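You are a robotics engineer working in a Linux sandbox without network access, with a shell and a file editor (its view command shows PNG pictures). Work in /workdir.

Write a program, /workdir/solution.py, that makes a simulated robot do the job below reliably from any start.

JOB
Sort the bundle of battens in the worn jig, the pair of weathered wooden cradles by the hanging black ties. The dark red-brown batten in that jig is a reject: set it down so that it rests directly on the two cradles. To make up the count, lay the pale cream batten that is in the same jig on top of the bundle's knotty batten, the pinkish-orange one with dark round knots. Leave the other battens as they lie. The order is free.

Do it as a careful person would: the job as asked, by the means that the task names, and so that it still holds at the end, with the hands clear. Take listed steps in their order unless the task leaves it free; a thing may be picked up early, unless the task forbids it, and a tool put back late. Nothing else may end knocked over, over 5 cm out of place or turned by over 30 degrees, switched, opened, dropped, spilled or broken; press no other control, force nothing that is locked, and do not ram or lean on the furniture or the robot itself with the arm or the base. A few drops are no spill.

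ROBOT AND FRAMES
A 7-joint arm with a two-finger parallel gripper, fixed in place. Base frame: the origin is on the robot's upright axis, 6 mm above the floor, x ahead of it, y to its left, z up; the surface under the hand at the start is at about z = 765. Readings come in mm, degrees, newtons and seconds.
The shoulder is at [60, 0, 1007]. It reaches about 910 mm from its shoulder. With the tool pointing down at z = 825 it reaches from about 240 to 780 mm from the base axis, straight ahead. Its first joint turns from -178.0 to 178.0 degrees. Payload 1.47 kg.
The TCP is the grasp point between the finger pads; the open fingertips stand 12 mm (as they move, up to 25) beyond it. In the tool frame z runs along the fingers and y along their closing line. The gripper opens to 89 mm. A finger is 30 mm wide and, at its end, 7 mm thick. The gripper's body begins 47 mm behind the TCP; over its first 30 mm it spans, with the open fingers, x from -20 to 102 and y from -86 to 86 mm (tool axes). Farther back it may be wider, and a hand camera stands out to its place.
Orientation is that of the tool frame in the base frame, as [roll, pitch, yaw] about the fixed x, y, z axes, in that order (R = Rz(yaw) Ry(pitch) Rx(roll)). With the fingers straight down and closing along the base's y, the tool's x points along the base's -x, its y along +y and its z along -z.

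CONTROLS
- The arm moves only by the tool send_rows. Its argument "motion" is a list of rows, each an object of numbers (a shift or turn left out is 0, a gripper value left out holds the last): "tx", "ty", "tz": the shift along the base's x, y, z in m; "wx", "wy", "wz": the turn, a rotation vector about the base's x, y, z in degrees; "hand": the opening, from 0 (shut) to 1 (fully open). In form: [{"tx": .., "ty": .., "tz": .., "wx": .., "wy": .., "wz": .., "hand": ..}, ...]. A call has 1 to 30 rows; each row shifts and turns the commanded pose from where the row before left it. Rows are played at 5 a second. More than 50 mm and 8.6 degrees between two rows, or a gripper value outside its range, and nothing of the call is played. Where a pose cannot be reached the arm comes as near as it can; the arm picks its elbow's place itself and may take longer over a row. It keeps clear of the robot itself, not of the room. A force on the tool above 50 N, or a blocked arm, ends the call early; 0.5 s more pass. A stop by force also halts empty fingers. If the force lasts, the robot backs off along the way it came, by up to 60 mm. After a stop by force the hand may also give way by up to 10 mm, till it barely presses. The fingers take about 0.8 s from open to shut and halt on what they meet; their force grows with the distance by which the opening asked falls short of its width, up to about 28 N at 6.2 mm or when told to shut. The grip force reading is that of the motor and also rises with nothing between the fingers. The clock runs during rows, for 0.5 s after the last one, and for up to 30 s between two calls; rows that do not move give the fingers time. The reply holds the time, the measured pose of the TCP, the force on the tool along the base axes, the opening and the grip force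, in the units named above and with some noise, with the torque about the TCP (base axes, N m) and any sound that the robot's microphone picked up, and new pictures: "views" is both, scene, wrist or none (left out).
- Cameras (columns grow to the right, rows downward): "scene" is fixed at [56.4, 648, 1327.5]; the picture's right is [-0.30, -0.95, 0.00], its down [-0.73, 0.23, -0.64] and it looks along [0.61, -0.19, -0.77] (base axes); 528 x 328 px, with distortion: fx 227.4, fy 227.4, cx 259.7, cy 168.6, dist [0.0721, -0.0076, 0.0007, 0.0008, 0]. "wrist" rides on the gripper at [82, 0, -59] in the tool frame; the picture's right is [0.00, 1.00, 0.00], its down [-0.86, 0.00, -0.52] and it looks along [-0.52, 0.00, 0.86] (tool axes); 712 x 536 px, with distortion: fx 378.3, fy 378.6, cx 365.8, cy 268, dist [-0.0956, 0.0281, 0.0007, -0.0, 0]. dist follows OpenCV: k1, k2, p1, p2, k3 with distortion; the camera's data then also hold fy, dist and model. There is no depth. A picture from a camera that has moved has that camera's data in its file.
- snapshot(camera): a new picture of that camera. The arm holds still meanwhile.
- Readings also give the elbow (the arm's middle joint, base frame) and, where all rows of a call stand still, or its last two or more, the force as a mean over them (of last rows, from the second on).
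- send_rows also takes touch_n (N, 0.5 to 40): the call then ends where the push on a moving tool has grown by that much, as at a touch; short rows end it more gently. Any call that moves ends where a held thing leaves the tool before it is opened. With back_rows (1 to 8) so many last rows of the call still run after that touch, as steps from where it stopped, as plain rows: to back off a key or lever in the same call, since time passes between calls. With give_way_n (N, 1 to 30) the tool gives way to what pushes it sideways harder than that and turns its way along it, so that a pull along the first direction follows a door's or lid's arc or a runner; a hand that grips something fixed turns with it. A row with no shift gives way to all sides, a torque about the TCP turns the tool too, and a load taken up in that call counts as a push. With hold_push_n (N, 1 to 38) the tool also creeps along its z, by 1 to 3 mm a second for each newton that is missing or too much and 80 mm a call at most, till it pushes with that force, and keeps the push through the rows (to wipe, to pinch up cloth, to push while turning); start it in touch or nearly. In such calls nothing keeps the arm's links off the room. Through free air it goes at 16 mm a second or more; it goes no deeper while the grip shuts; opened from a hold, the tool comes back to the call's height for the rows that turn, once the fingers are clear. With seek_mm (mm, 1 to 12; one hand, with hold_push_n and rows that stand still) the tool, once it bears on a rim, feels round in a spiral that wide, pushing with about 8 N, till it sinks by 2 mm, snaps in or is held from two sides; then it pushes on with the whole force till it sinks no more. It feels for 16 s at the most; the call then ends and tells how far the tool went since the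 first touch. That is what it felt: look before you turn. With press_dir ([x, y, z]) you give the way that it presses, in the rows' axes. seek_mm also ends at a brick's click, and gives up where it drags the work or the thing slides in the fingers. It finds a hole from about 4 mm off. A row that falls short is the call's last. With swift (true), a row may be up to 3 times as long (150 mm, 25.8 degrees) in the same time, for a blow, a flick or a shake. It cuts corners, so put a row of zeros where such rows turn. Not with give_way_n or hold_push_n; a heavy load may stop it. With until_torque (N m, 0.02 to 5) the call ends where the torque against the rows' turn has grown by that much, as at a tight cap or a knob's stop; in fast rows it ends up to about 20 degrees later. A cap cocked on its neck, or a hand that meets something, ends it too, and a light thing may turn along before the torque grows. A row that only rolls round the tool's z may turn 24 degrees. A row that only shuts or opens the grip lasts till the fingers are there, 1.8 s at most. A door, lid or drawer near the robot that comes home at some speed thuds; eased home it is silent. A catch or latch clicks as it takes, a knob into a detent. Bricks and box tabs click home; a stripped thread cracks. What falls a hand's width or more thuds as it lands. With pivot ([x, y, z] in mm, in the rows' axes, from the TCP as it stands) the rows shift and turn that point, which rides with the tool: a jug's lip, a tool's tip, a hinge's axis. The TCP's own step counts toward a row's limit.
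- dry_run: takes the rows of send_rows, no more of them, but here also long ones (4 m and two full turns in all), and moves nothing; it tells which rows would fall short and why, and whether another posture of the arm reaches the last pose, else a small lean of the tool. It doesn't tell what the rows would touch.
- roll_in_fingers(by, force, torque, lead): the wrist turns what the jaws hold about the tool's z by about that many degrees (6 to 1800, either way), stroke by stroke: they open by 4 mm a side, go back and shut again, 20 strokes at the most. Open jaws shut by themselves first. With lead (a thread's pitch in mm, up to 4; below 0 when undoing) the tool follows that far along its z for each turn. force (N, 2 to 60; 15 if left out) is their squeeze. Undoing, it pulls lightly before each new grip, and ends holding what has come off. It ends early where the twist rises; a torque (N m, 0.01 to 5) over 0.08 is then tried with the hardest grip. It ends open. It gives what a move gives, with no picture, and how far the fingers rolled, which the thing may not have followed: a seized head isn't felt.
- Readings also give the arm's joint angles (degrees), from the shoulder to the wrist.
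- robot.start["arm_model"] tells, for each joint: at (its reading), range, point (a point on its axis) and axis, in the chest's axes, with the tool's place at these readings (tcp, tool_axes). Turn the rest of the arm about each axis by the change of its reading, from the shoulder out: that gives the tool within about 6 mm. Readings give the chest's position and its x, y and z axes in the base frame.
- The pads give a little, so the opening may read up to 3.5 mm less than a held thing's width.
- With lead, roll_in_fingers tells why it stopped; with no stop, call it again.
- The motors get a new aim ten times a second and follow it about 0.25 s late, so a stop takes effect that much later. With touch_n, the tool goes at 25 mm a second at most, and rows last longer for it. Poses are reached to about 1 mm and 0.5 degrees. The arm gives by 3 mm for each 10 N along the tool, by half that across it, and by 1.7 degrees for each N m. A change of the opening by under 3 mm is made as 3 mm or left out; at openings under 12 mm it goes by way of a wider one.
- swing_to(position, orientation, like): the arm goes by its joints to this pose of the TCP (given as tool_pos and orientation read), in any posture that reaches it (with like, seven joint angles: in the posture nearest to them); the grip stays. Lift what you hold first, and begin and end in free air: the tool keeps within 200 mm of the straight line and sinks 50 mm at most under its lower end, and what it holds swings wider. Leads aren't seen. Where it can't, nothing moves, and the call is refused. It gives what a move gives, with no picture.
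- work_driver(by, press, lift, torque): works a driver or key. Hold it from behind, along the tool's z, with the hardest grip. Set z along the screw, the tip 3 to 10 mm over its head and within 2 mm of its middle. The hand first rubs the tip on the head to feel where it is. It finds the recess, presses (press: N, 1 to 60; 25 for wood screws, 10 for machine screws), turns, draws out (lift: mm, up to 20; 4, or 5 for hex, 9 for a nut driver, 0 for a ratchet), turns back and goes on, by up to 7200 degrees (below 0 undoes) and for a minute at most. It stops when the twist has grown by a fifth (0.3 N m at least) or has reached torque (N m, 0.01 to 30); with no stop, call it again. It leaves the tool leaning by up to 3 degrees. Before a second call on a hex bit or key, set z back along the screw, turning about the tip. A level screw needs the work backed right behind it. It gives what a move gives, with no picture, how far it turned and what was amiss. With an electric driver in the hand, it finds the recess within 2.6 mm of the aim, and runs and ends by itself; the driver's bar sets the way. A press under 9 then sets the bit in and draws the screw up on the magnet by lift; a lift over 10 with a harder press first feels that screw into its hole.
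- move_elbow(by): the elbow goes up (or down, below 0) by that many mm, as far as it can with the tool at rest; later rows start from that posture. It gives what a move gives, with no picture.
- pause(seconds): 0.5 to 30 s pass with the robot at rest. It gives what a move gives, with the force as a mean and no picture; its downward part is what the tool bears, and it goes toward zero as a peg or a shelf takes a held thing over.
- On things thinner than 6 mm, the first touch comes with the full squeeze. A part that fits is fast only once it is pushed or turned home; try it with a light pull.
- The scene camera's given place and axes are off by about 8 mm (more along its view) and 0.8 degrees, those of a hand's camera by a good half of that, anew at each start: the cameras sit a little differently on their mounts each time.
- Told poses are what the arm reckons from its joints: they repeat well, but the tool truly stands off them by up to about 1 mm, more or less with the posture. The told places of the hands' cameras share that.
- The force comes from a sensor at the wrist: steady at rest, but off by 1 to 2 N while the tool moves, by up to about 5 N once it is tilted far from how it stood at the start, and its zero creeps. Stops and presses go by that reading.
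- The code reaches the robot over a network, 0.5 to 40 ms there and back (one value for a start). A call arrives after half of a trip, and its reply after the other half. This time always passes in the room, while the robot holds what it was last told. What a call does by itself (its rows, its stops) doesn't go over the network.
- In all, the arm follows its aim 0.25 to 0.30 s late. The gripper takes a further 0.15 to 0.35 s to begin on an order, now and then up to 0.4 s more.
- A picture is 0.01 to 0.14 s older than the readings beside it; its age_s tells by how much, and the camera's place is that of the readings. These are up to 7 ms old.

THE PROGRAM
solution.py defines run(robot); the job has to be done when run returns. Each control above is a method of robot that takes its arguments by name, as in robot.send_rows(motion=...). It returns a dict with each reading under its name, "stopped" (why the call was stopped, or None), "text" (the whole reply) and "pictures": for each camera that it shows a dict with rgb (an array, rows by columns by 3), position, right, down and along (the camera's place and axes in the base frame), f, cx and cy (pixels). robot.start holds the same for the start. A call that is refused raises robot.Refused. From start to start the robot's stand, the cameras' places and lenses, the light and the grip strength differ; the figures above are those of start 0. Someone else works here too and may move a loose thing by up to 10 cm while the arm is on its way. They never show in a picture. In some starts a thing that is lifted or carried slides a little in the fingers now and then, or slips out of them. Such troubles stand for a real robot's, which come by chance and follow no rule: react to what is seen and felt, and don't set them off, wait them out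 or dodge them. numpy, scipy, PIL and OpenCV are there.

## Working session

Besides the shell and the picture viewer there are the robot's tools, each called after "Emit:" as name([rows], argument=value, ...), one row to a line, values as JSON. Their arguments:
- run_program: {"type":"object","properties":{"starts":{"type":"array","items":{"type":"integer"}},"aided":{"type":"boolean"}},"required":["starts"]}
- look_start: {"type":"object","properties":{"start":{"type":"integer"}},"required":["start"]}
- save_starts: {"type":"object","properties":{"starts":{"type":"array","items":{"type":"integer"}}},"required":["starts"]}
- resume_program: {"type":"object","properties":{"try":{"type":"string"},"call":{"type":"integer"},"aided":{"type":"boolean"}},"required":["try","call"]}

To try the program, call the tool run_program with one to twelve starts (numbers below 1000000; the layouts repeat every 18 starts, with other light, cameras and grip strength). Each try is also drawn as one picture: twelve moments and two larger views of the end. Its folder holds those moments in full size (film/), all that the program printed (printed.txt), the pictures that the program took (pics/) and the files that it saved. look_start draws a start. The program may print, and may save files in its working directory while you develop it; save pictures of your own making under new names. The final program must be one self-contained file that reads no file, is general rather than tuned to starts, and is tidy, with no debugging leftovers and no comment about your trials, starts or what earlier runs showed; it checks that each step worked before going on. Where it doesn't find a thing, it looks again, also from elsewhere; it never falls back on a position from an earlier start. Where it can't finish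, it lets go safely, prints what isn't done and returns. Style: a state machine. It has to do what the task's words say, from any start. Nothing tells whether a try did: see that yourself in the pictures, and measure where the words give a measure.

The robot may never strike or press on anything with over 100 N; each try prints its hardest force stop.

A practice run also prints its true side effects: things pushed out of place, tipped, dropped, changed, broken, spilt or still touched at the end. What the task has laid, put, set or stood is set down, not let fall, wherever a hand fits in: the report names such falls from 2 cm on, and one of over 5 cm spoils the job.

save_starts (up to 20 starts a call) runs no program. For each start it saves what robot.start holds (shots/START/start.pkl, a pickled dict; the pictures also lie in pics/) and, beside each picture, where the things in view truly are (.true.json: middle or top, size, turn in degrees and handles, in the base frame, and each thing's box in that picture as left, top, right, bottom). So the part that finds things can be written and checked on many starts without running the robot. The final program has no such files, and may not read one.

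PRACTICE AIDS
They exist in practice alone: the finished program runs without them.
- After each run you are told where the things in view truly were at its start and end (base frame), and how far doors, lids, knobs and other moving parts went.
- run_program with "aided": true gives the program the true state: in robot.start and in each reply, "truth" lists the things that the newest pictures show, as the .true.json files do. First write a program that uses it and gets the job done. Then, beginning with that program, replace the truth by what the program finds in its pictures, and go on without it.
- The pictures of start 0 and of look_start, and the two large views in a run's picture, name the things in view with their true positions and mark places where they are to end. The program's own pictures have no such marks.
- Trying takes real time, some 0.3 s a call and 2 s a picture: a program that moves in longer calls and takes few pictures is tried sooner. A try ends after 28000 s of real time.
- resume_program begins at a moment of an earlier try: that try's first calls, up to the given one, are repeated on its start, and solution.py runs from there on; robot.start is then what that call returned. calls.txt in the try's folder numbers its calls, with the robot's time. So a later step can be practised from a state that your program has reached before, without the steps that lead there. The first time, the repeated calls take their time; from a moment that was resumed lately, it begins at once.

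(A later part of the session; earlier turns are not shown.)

Emit:
run_program(starts=[1,2,3,4,5,6,7,8,9,10,11,12], aided=true)

```text
start 1: the program ran to its end; ended at 164 s after 119 calls; force stops 0; side effects: none; picture: runs/011_start1/film.png
truly, at the start (base frame, mm): dark heartwood batten middle [658.0, 24.0, 881.0], turned -51.0 degrees; worn bundling jig top [696.0, 56.0, 826.0], turned -51.0 degrees; pale sapwood batten middle [747.0, 97.0, 837.0], turned -51.0 degrees; knotty batten middle [612.0, -29.0, 859.0], turned -52.0 degrees; bark splinter middle [543.0, 528.0, 768.0], turned -51.0 degrees; wooden batten middle [654.0, 24.0, 859.0], turned -52.0 degrees; wooden batten middle [636.0, -5.0, 859.0], turned -52.0 degrees; wooden batten middle [638.0, -8.0, 837.0], turned -52.0 degrees; wooden batten middle [666.0, 9.0, 837.0], turned -52.0 degrees; wooden batten middle [837.0, 322.0, 799.0], turned -55.0 degrees
truly, at the end (base frame, mm): dark heartwood batten middle [719.0, 54.0, 837.0], turned -52.0 degrees; worn bundling jig top [696.0, 56.0, 826.0], turned -51.0 degrees; pale sapwood batten middle [608.0, -12.0, 881.0], turned -52.0 degrees; knotty batten middle [612.0, -29.0, 859.0], turned -52.0 degrees; wooden batten middle [636.0, -5.0, 859.0], turned -52.0 degrees; wooden batten middle [654.0, 24.0, 859.0], turned -52.0 degrees; wooden batten middle [666.0, 9.0, 837.0], turned -52.0 degrees
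pale batten: it slipped; looking again
done: the pale batten lies on the knotty one
done: the dark batten rests on the cradles

start 2: the program ran to its end; ended at 202 s after 140 calls; force stops 0; side effects: none; picture: runs/011_start2/film.png
truly, at the start (base frame, mm): dark heartwood batten middle [584.0, 58.0, 880.0], turned -39.0 degrees; worn bundling jig top [616.0, 96.0, 825.0], turned -39.0 degrees; pale sapwood batten middle [657.0, 146.0, 836.0], turned -39.0 degrees; knotty batten middle [551.0, -4.0, 858.0], turned -40.0 degrees; wooden batten middle [569.0, 24.0, 858.0], turned -40.0 degrees; wooden batten middle [548.0, -1.0, 836.0], turned -40.0 degrees; wooden batten middle [581.0, 56.0, 858.0], turned -40.0 degrees; wooden batten middle [595.0, 45.0, 836.0], turned -40.0 degrees
truly, at the end (base frame, mm): dark heartwood batten middle [660.0, 132.0, 836.0], turned -40.0 degrees; worn bundling jig top [616.0, 96.0, 825.0], turned -39.0 degrees; pale sapwood batten middle [606.0, 84.0, 836.0], turned -40.0 degrees; knotty batten middle [551.0, -4.0, 858.0], turned -40.0 degrees; wooden batten middle [569.0, 24.0, 858.0], turned -40.0 degrees; wooden batten middle [581.0, 56.0, 858.0], turned -40.0 degrees; wooden batten middle [548.0, -1.0, 836.0], turned -40.0 degrees; wooden batten middle [572.0, 22.0, 836.0], turned -40.0 degrees; wooden batten middle [595.0, 45.0, 836.0], turned -40.0 degrees
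pale batten: it slipped; looking again
pale batten: it is not where it was; looking again
NOT done: the pale batten lies on the knotty one
done: the dark batten rests on the cradles

start 3: the program ran to its end; ended at 339 s after 239 calls; force stops 0; side effects: stock was dropped, not set down; picture: runs/011_start3/film.png
truly, at the start (base frame, mm): dark heartwood batten middle [687.0, 101.0, 884.0], turned -46.0 degrees; worn bundling jig top [723.0, 136.0, 829.0], turned -46.0 degrees; pale sapwood batten middle [770.0, 181.0, 840.0], turned -46.0 degrees; knotty batten middle [646.0, 44.0, 862.0], turned -47.0 degrees; wooden batten middle [644.0, 47.0, 840.0], turned -47.0 degrees; wooden batten middle [668.0, 70.0, 862.0], turned -47.0 degrees; wooden batten middle [684.0, 100.0, 862.0], turned -47.0 degrees; wooden batten middle [670.0, 67.0, 840.0], turned -47.0 degrees; wooden batten middle [696.0, 87.0, 840.0], turned -47.0 degrees
truly, at the end (base frame, mm): dark heartwood batten middle [790.0, 181.0, 840.0], turned -47.0 degrees; worn bundling jig top [723.0, 136.0, 829.0], turned -46.0 degrees; pale sapwood batten middle [729.0, 143.0, 840.0], turned -47.0 degrees; knotty batten middle [646.0, 44.0, 862.0], turned -47.0 degrees; wooden batten middle [668.0, 70.0, 862.0], turned -47.0 degrees; wooden batten middle [684.0, 100.0, 862.0], turned -47.0 degrees; wooden batten middle [644.0, 47.0, 840.0], turned -47.0 degrees; wooden batten middle [670.0, 67.0, 840.0], turned -47.0 degrees; wooden batten middle [696.0, 87.0, 840.0], turned -47.0 degrees
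pale batten: it slipped; looking again
pale batten: the fingers do not get down beside it; looking again
pale batten: the fingers do not get down beside it; looking again
pale batten: the fingers do not get down beside it; looking again
pale batten: the fingers do not get down beside it; looking again
NOT done: the pale batten lies on the knotty one
done: the dark batten rests on the cradles

start 4: the program ran to its end; ended at 239 s after 171 calls; force stops 0; side effects: none; picture: runs/011_start4/film.png
truly, at the start (base frame, mm): dark heartwood batten middle [647.0, 106.0, 889.0], turned -39.0 degrees; worn bundling jig top [679.0, 144.0, 834.0], turned -39.0 degrees; pale sapwood batten middle [720.0, 195.0, 845.0], turned -39.0 degrees; knotty batten middle [614.0, 45.0, 867.0], turned -40.0 degrees; wooden batten middle [611.0, 47.0, 845.0], turned -40.0 degrees
truly, at the end (base frame, mm): dark heartwood batten middle [698.0, 148.0, 845.0], turned -40.0 degrees; worn bundling jig top [679.0, 144.0, 834.0], turned -39.0 degrees; pale sapwood batten middle [611.0, 46.0, 889.0], turned -40.0 degrees; knotty batten middle [614.0, 45.0, 867.0], turned -40.0 degrees; wooden batten middle [632.0, 72.0, 867.0], turned -40.0 degrees; wooden batten middle [644.0, 104.0, 867.0], turned -40.0 degrees; wooden batten middle [611.0, 47.0, 845.0], turned -40.0 degrees; wooden batten middle [635.0, 70.0, 845.0], turned -40.0 degrees; wooden batten middle [659.0, 93.0, 845.0], turned -40.0 degrees
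pale batten: it slipped; looking again
done: the pale batten lies on the knotty one
done: the dark batten rests on the cradles

start 5: the program ran to its end; ended at 239 s after 173 calls; force stops 0; side effects: none; picture: runs/011_start5/film.png
truly, at the start (base frame, mm): dark heartwood batten middle [610.0, 78.0, 880.0], turned -47.0 degrees; worn bundling jig top [646.0, 112.0, 825.0], turned -47.0 degrees; pale sapwood batten middle [694.0, 157.0, 836.0], turned -47.0 degrees; knotty batten middle [569.0, 21.0, 858.0], turned -47.0 degrees; wooden batten middle [567.0, 24.0, 836.0], turned -47.0 degrees; wooden batten middle [591.0, 46.0, 858.0], turned -47.0 degrees; wooden batten middle [607.0, 77.0, 858.0], turned -47.0 degrees
truly, at the end (base frame, mm): dark heartwood batten middle [667.0, 113.0, 836.0], turned -47.0 degrees; worn bundling jig top [646.0, 112.0, 825.0], turned -47.0 degrees; pale sapwood batten middle [567.0, 23.0, 880.0], turned -47.0 degrees; knotty batten middle [569.0, 21.0, 858.0], turned -47.0 degrees; wooden batten middle [591.0, 46.0, 858.0], turned -47.0 degrees; wooden batten middle [607.0, 77.0, 858.0], turned -47.0 degrees; wooden batten middle [567.0, 24.0, 836.0], turned -47.0 degrees; wooden batten middle [593.0, 44.0, 836.0], turned -47.0 degrees; wooden batten middle [620.0, 63.0, 836.0], turned -47.0 degrees
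pale batten: it slipped; looking again
done: the pale batten lies on the knotty one
done: the dark batten rests on the cradles

start 6: the program ran to its end; ended at 225 s after 159 calls; force stops 0; side effects: none; picture: runs/011_start6/film.png
truly, at the start (base frame, mm): dark heartwood batten middle [729.0, 111.0, 885.0], turned -45.0 degrees; worn bundling jig top [764.0, 147.0, 830.0], turned -45.0 degrees; pale sapwood batten middle [810.0, 193.0, 841.0], turned -45.0 degrees; knotty batten middle [689.0, 53.0, 863.0], turned -46.0 degrees; wooden batten middle [687.0, 56.0, 841.0], turned -46.0 degrees; wooden batten middle [710.0, 79.0, 863.0], turned -46.0 degrees; wooden batten middle [713.0, 77.0, 841.0], turned -46.0 degrees; wooden batten middle [725.0, 110.0, 863.0], turned -46.0 degrees
truly, at the end (base frame, mm): dark heartwood batten middle [781.0, 152.0, 841.0], turned -45.0 degrees; worn bundling jig top [764.0, 147.0, 830.0], turned -45.0 degrees; pale sapwood batten middle [687.0, 56.0, 885.0], turned -46.0 degrees; knotty batten middle [689.0, 53.0, 863.0], turned -46.0 degrees; wooden batten middle [710.0, 79.0, 863.0], turned -46.0 degrees; wooden batten middle [725.0, 110.0, 863.0], turned -46.0 degrees; wooden batten middle [687.0, 56.0, 841.0], turned -46.0 degrees; wooden batten middle [713.0, 77.0, 841.0], turned -46.0 degrees; wooden batten middle [739.0, 97.0, 841.0], turned -46.0 degrees
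done: the pale batten lies on the knotty one
done: the dark batten rests on the cradles

start 7: the program ran to its end; ended at 478 s after 330 calls; force stops 0; side effects: none; picture: runs/011_start7/film.png
truly, at the start (base frame, mm): dark heartwood batten middle [592.0, 192.0, 889.0], turned -42.0 degrees; worn bundling jig top [625.0, 229.0, 834.0], turned -42.0 degrees; pale sapwood batten middle [669.0, 278.0, 845.0], turned -42.0 degrees; knotty batten middle [556.0, 132.0, 867.0], turned -42.0 degrees; wooden batten middle [576.0, 159.0, 867.0], turned -42.0 degrees; wooden batten middle [553.0, 135.0, 845.0], turned -42.0 degrees; wooden batten middle [589.0, 191.0, 867.0], turned -42.0 degrees
truly, at the end (base frame, mm): dark heartwood batten middle [592.0, 192.0, 889.0], turned -42.0 degrees; worn bundling jig top [625.0, 229.0, 834.0], turned -42.0 degrees; pale sapwood batten middle [561.0, 158.0, 889.0], turned -42.0 degrees; knotty batten middle [556.0, 132.0, 867.0], turned -42.0 degrees; wooden batten middle [576.0, 159.0, 867.0], turned -42.0 degrees; wooden batten middle [589.0, 191.0, 867.0], turned -42.0 degrees; wooden batten middle [553.0, 135.0, 845.0], turned -42.0 degrees; wooden batten middle [603.0, 179.0, 845.0], turned -42.0 degrees
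pale batten: it slipped; looking again
pale batten: the fingers do not get down beside it; looking again
pale batten: the fingers do not get down beside it; looking again
pale batten: the fingers do not get down beside it; looking again
pale batten: the fingers do not get down beside it; looking again
dark batten: the fingers do not get down beside it; looking again
dark batten: the fingers do not get down beside it; looking again
dark batten: the fingers do not get down beside it; looking again
dark batten: the fingers do not get down beside it; looking again
dark batten: the fingers do not get down beside it; looking again
NOT done: the pale batten lies on the knotty one
NOT done: the dark batten rests on the cradles

start 8: the program ran to its end; ended at 330 s after 241 calls; force stops 0; side effects: none; picture: runs/011_start8/film.png
truly, at the start (base frame, mm): dark heartwood batten middle [612.0, 114.0, 889.0], turned -50.0 degrees; worn bundling jig top [651.0, 146.0, 834.0], turned -50.0 degrees; pale sapwood batten middle [701.0, 187.0, 845.0], turned -50.0 degrees; knotty batten middle [567.0, 60.0, 867.0], turned -51.0 degrees; wooden batten middle [609.0, 113.0, 867.0], turned -51.0 degrees; wooden batten middle [590.0, 84.0, 867.0], turned -51.0 degrees; wooden batten middle [565.0, 63.0, 845.0], turned -51.0 degrees; wooden batten middle [593.0, 81.0, 845.0], turned -51.0 degrees; wooden batten middle [621.0, 99.0, 845.0], turned -51.0 degrees
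truly, at the end (base frame, mm): dark heartwood batten middle [669.0, 148.0, 845.0], turned -51.0 degrees; worn bundling jig top [651.0, 146.0, 834.0], turned -50.0 degrees; pale sapwood batten middle [525.0, 111.0, 889.0], turned -50.0 degrees; knotty batten middle [567.0, 59.0, 867.0], turned -51.0 degrees; wooden batten middle [589.0, 83.0, 867.0], turned -51.0 degrees; wooden batten middle [606.0, 112.0, 867.0], turned -51.0 degrees; wooden batten middle [565.0, 63.0, 845.0], turned -51.0 degrees; wooden batten middle [593.0, 81.0, 845.0], turned -51.0 degrees; wooden batten middle [621.0, 99.0, 845.0], turned -51.0 degrees
pale batten: it is not held at its middle; looking again
dark batten: the fingers do not get down beside it; looking again
dark batten: the fingers do not get down beside it; looking again
done: the pale batten lies on the knotty one
done: the dark batten rests on the cradles

start 9: the program ran to its end; ended at 207 s after 145 calls; force stops 0; side effects: none; picture: runs/011_start9/film.png
truly, at the start (base frame, mm): dark heartwood batten middle [534.0, 176.0, 875.0], turned -38.0 degrees; worn bundling jig top [565.0, 215.0, 820.0], turned -38.0 degrees; pale sapwood batten middle [606.0, 266.0, 831.0], turned -38.0 degrees; knotty batten middle [502.0, 115.0, 853.0], turned -39.0 degrees; wooden batten middle [531.0, 175.0, 853.0], turned -39.0 degrees; wooden batten middle [519.0, 142.0, 853.0], turned -39.0 degrees; bark splinter middle [313.0, 643.0, 762.0], turned -38.0 degrees; wooden batten middle [546.0, 163.0, 831.0], turned -39.0 degrees; wooden batten middle [522.0, 140.0, 831.0], turned -39.0 degrees; wooden batten middle [645.0, 505.0, 792.0], turned -42.0 degrees; wooden batten middle [499.0, 117.0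, 831.0], turned -39.0 degrees
truly, at the end (base frame, mm): dark heartwood batten middle [586.0, 219.0, 831.0], turned -39.0 degrees; worn bundling jig top [565.0, 215.0, 820.0], turned -38.0 degrees; pale sapwood batten middle [500.0, 116.0, 875.0], turned -39.0 degrees; knotty batten middle [502.0, 115.0, 853.0], turned -39.0 degrees; wooden batten middle [519.0, 142.0, 853.0], turned -39.0 degrees; wooden batten middle [531.0, 175.0, 853.0], turned -39.0 degrees; wooden batten middle [522.0, 140.0, 831.0], turned -39.0 degrees; wooden batten middle [546.0, 163.0, 831.0], turned -39.0 degrees
dark batten: it is not where it was; looking again
done: the pale batten lies on the knotty one
done: the dark batten rests on the cradles

start 10: the program ran to its end; ended at 242 s after 173 calls; force stops 0; side effects: none; picture: runs/011_start10/film.png
truly, at the start (base frame, mm): dark heartwood batten middle [418.0, -458.0, 889.0], turned -88.0 degrees; worn bundling jig top [468.0, -456.0, 834.0], turned -88.0 degrees; pale sapwood batten middle [533.0, -454.0, 845.0], turned -88.0 degrees; knotty batten middle [350.0, -473.0, 867.0], turned -89.0 degrees; wooden batten middle [415.0, -456.0, 867.0], turned -89.0 degrees; wooden batten middle [383.0, -469.0, 867.0], turned -89.0 degrees; wooden batten middle [416.0, -475.0, 845.0], turned -89.0 degrees; wooden batten middle [383.0, -472.0, 845.0], turned -89.0 degrees; wooden batten middle [350.0, -469.0, 845.0], turned -89.0 degrees; wooden batten middle [702.0, -411.0, 807.0], turned -91.0 degrees; wooden batten middle [740.0, -328.0, 807.0], turned -92.0 degrees; wooden batten middle [688.0, -503.0, 785.0], turned -91.0 degrees; wooden batten middle [749.0, -476.0, 785.0], turned -91.0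 degrees
truly, at the end (base frame, mm): dark heartwood batten middle [485.0, -471.0, 845.0], turned -88.0 degrees; worn bundling jig top [468.0, -456.0, 834.0], turned -88.0 degrees; pale sapwood batten middle [352.0, -471.0, 889.0], turned -88.0 degrees; knotty batten middle [350.0, -473.0, 867.0], turned -89.0 degrees; wooden batten middle [383.0, -469.0, 867.0], turned -89.0 degrees; wooden batten middle [415.0, -456.0, 867.0], turned -89.0 degrees; wooden batten middle [350.0, -469.0, 845.0], turned -89.0 degrees; wooden batten middle [383.0, -472.0, 845.0], turned -89.0 degrees; wooden batten middle [416.0, -475.0, 845.0], turned -89.0 degrees
pale batten: it is not held at its middle; looking again
done: the pale batten lies on the knotty one
done: the dark batten rests on the cradles

start 11: the program ran to its end; ended at 231 s after 175 calls; force stops 0; side effects: none; picture: runs/011_start11/film.png
truly, at the start (base frame, mm): dark heartwood batten middle [665.0, 164.0, 880.0], turned -40.0 degrees; worn bundling jig top [697.0, 202.0, 825.0], turned -40.0 degrees; pale sapwood batten middle [739.0, 252.0, 836.0], turned -40.0 degrees; knotty batten middle [630.0, 103.0, 858.0], turned -41.0 degrees; wooden batten middle [627.0, 106.0, 836.0], turned -41.0 degrees; wooden batten middle [649.0, 131.0, 858.0], turned -41.0 degrees; wooden batten middle [662.0, 163.0, 858.0], turned -41.0 degrees
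truly, at the end (base frame, mm): dark heartwood batten middle [716.0, 206.0, 836.0], turned -41.0 degrees; worn bundling jig top [697.0, 202.0, 825.0], turned -40.0 degrees; pale sapwood batten middle [629.0, 105.0, 880.0], turned -41.0 degrees; knotty batten middle [631.0, 104.0, 858.0], turned -41.0 degrees; wooden batten middle [649.0, 131.0, 858.0], turned -41.0 degrees; wooden batten middle [662.0, 163.0, 858.0], turned -41.0 degrees; wooden batten middle [627.0, 106.0, 836.0], turned -41.0 degrees; wooden batten middle [652.0, 129.0, 836.0], turned -41.0 degrees; wooden batten middle [676.0, 151.0, 836.0], turned -41.0 degrees
dark batten: it is not held at its middle; looking again
done: the pale batten lies on the knotty one
done: the dark batten rests on the cradles

start 12: the program ran to its end; ended at 213 s after 159 calls; force stops 0; side effects: none; picture: runs/011_start12/film.png
truly, at the start (base frame, mm): dark heartwood batten middle [655.0, 157.0, 894.0], turned -49.0 degrees; worn bundling jig top [693.0, 190.0, 839.0], turned -49.0 degrees; pale sapwood batten middle [742.0, 232.0, 850.0], turned -49.0 degrees; knotty batten middle [612.0, 102.0, 872.0], turned -50.0 degrees; wooden batten middle [609.0, 105.0, 850.0], turned -50.0 degrees; wooden batten middle [634.0, 126.0, 872.0], turned -50.0 degrees; wooden batten middle [652.0, 156.0, 872.0], turned -50.0 degrees
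truly, at the end (base frame, mm): dark heartwood batten middle [714.0, 188.0, 850.0], turned -49.0 degrees; worn bundling jig top [693.0, 190.0, 839.0], turned -49.0 degrees; pale sapwood batten middle [618.0, 96.0, 894.0], turned -49.0 degrees; knotty batten middle [612.0, 102.0, 872.0], turned -50.0 degrees; wooden batten middle [634.0, 126.0, 872.0], turned -50.0 degrees; wooden batten middle [652.0, 156.0, 872.0], turned -50.0 degrees; wooden batten middle [609.0, 105.0, 850.0], turned -50.0 degrees; wooden batten middle [637.0, 124.0, 850.0], turned -50.0 degrees; wooden batten middle [664.0, 142.0, 850.0], turned -50.0 degrees
dark batten: the fingers do not get down beside it; looking again
done: the pale batten lies on the knotty one
done: the dark batten rests on the cradles
```

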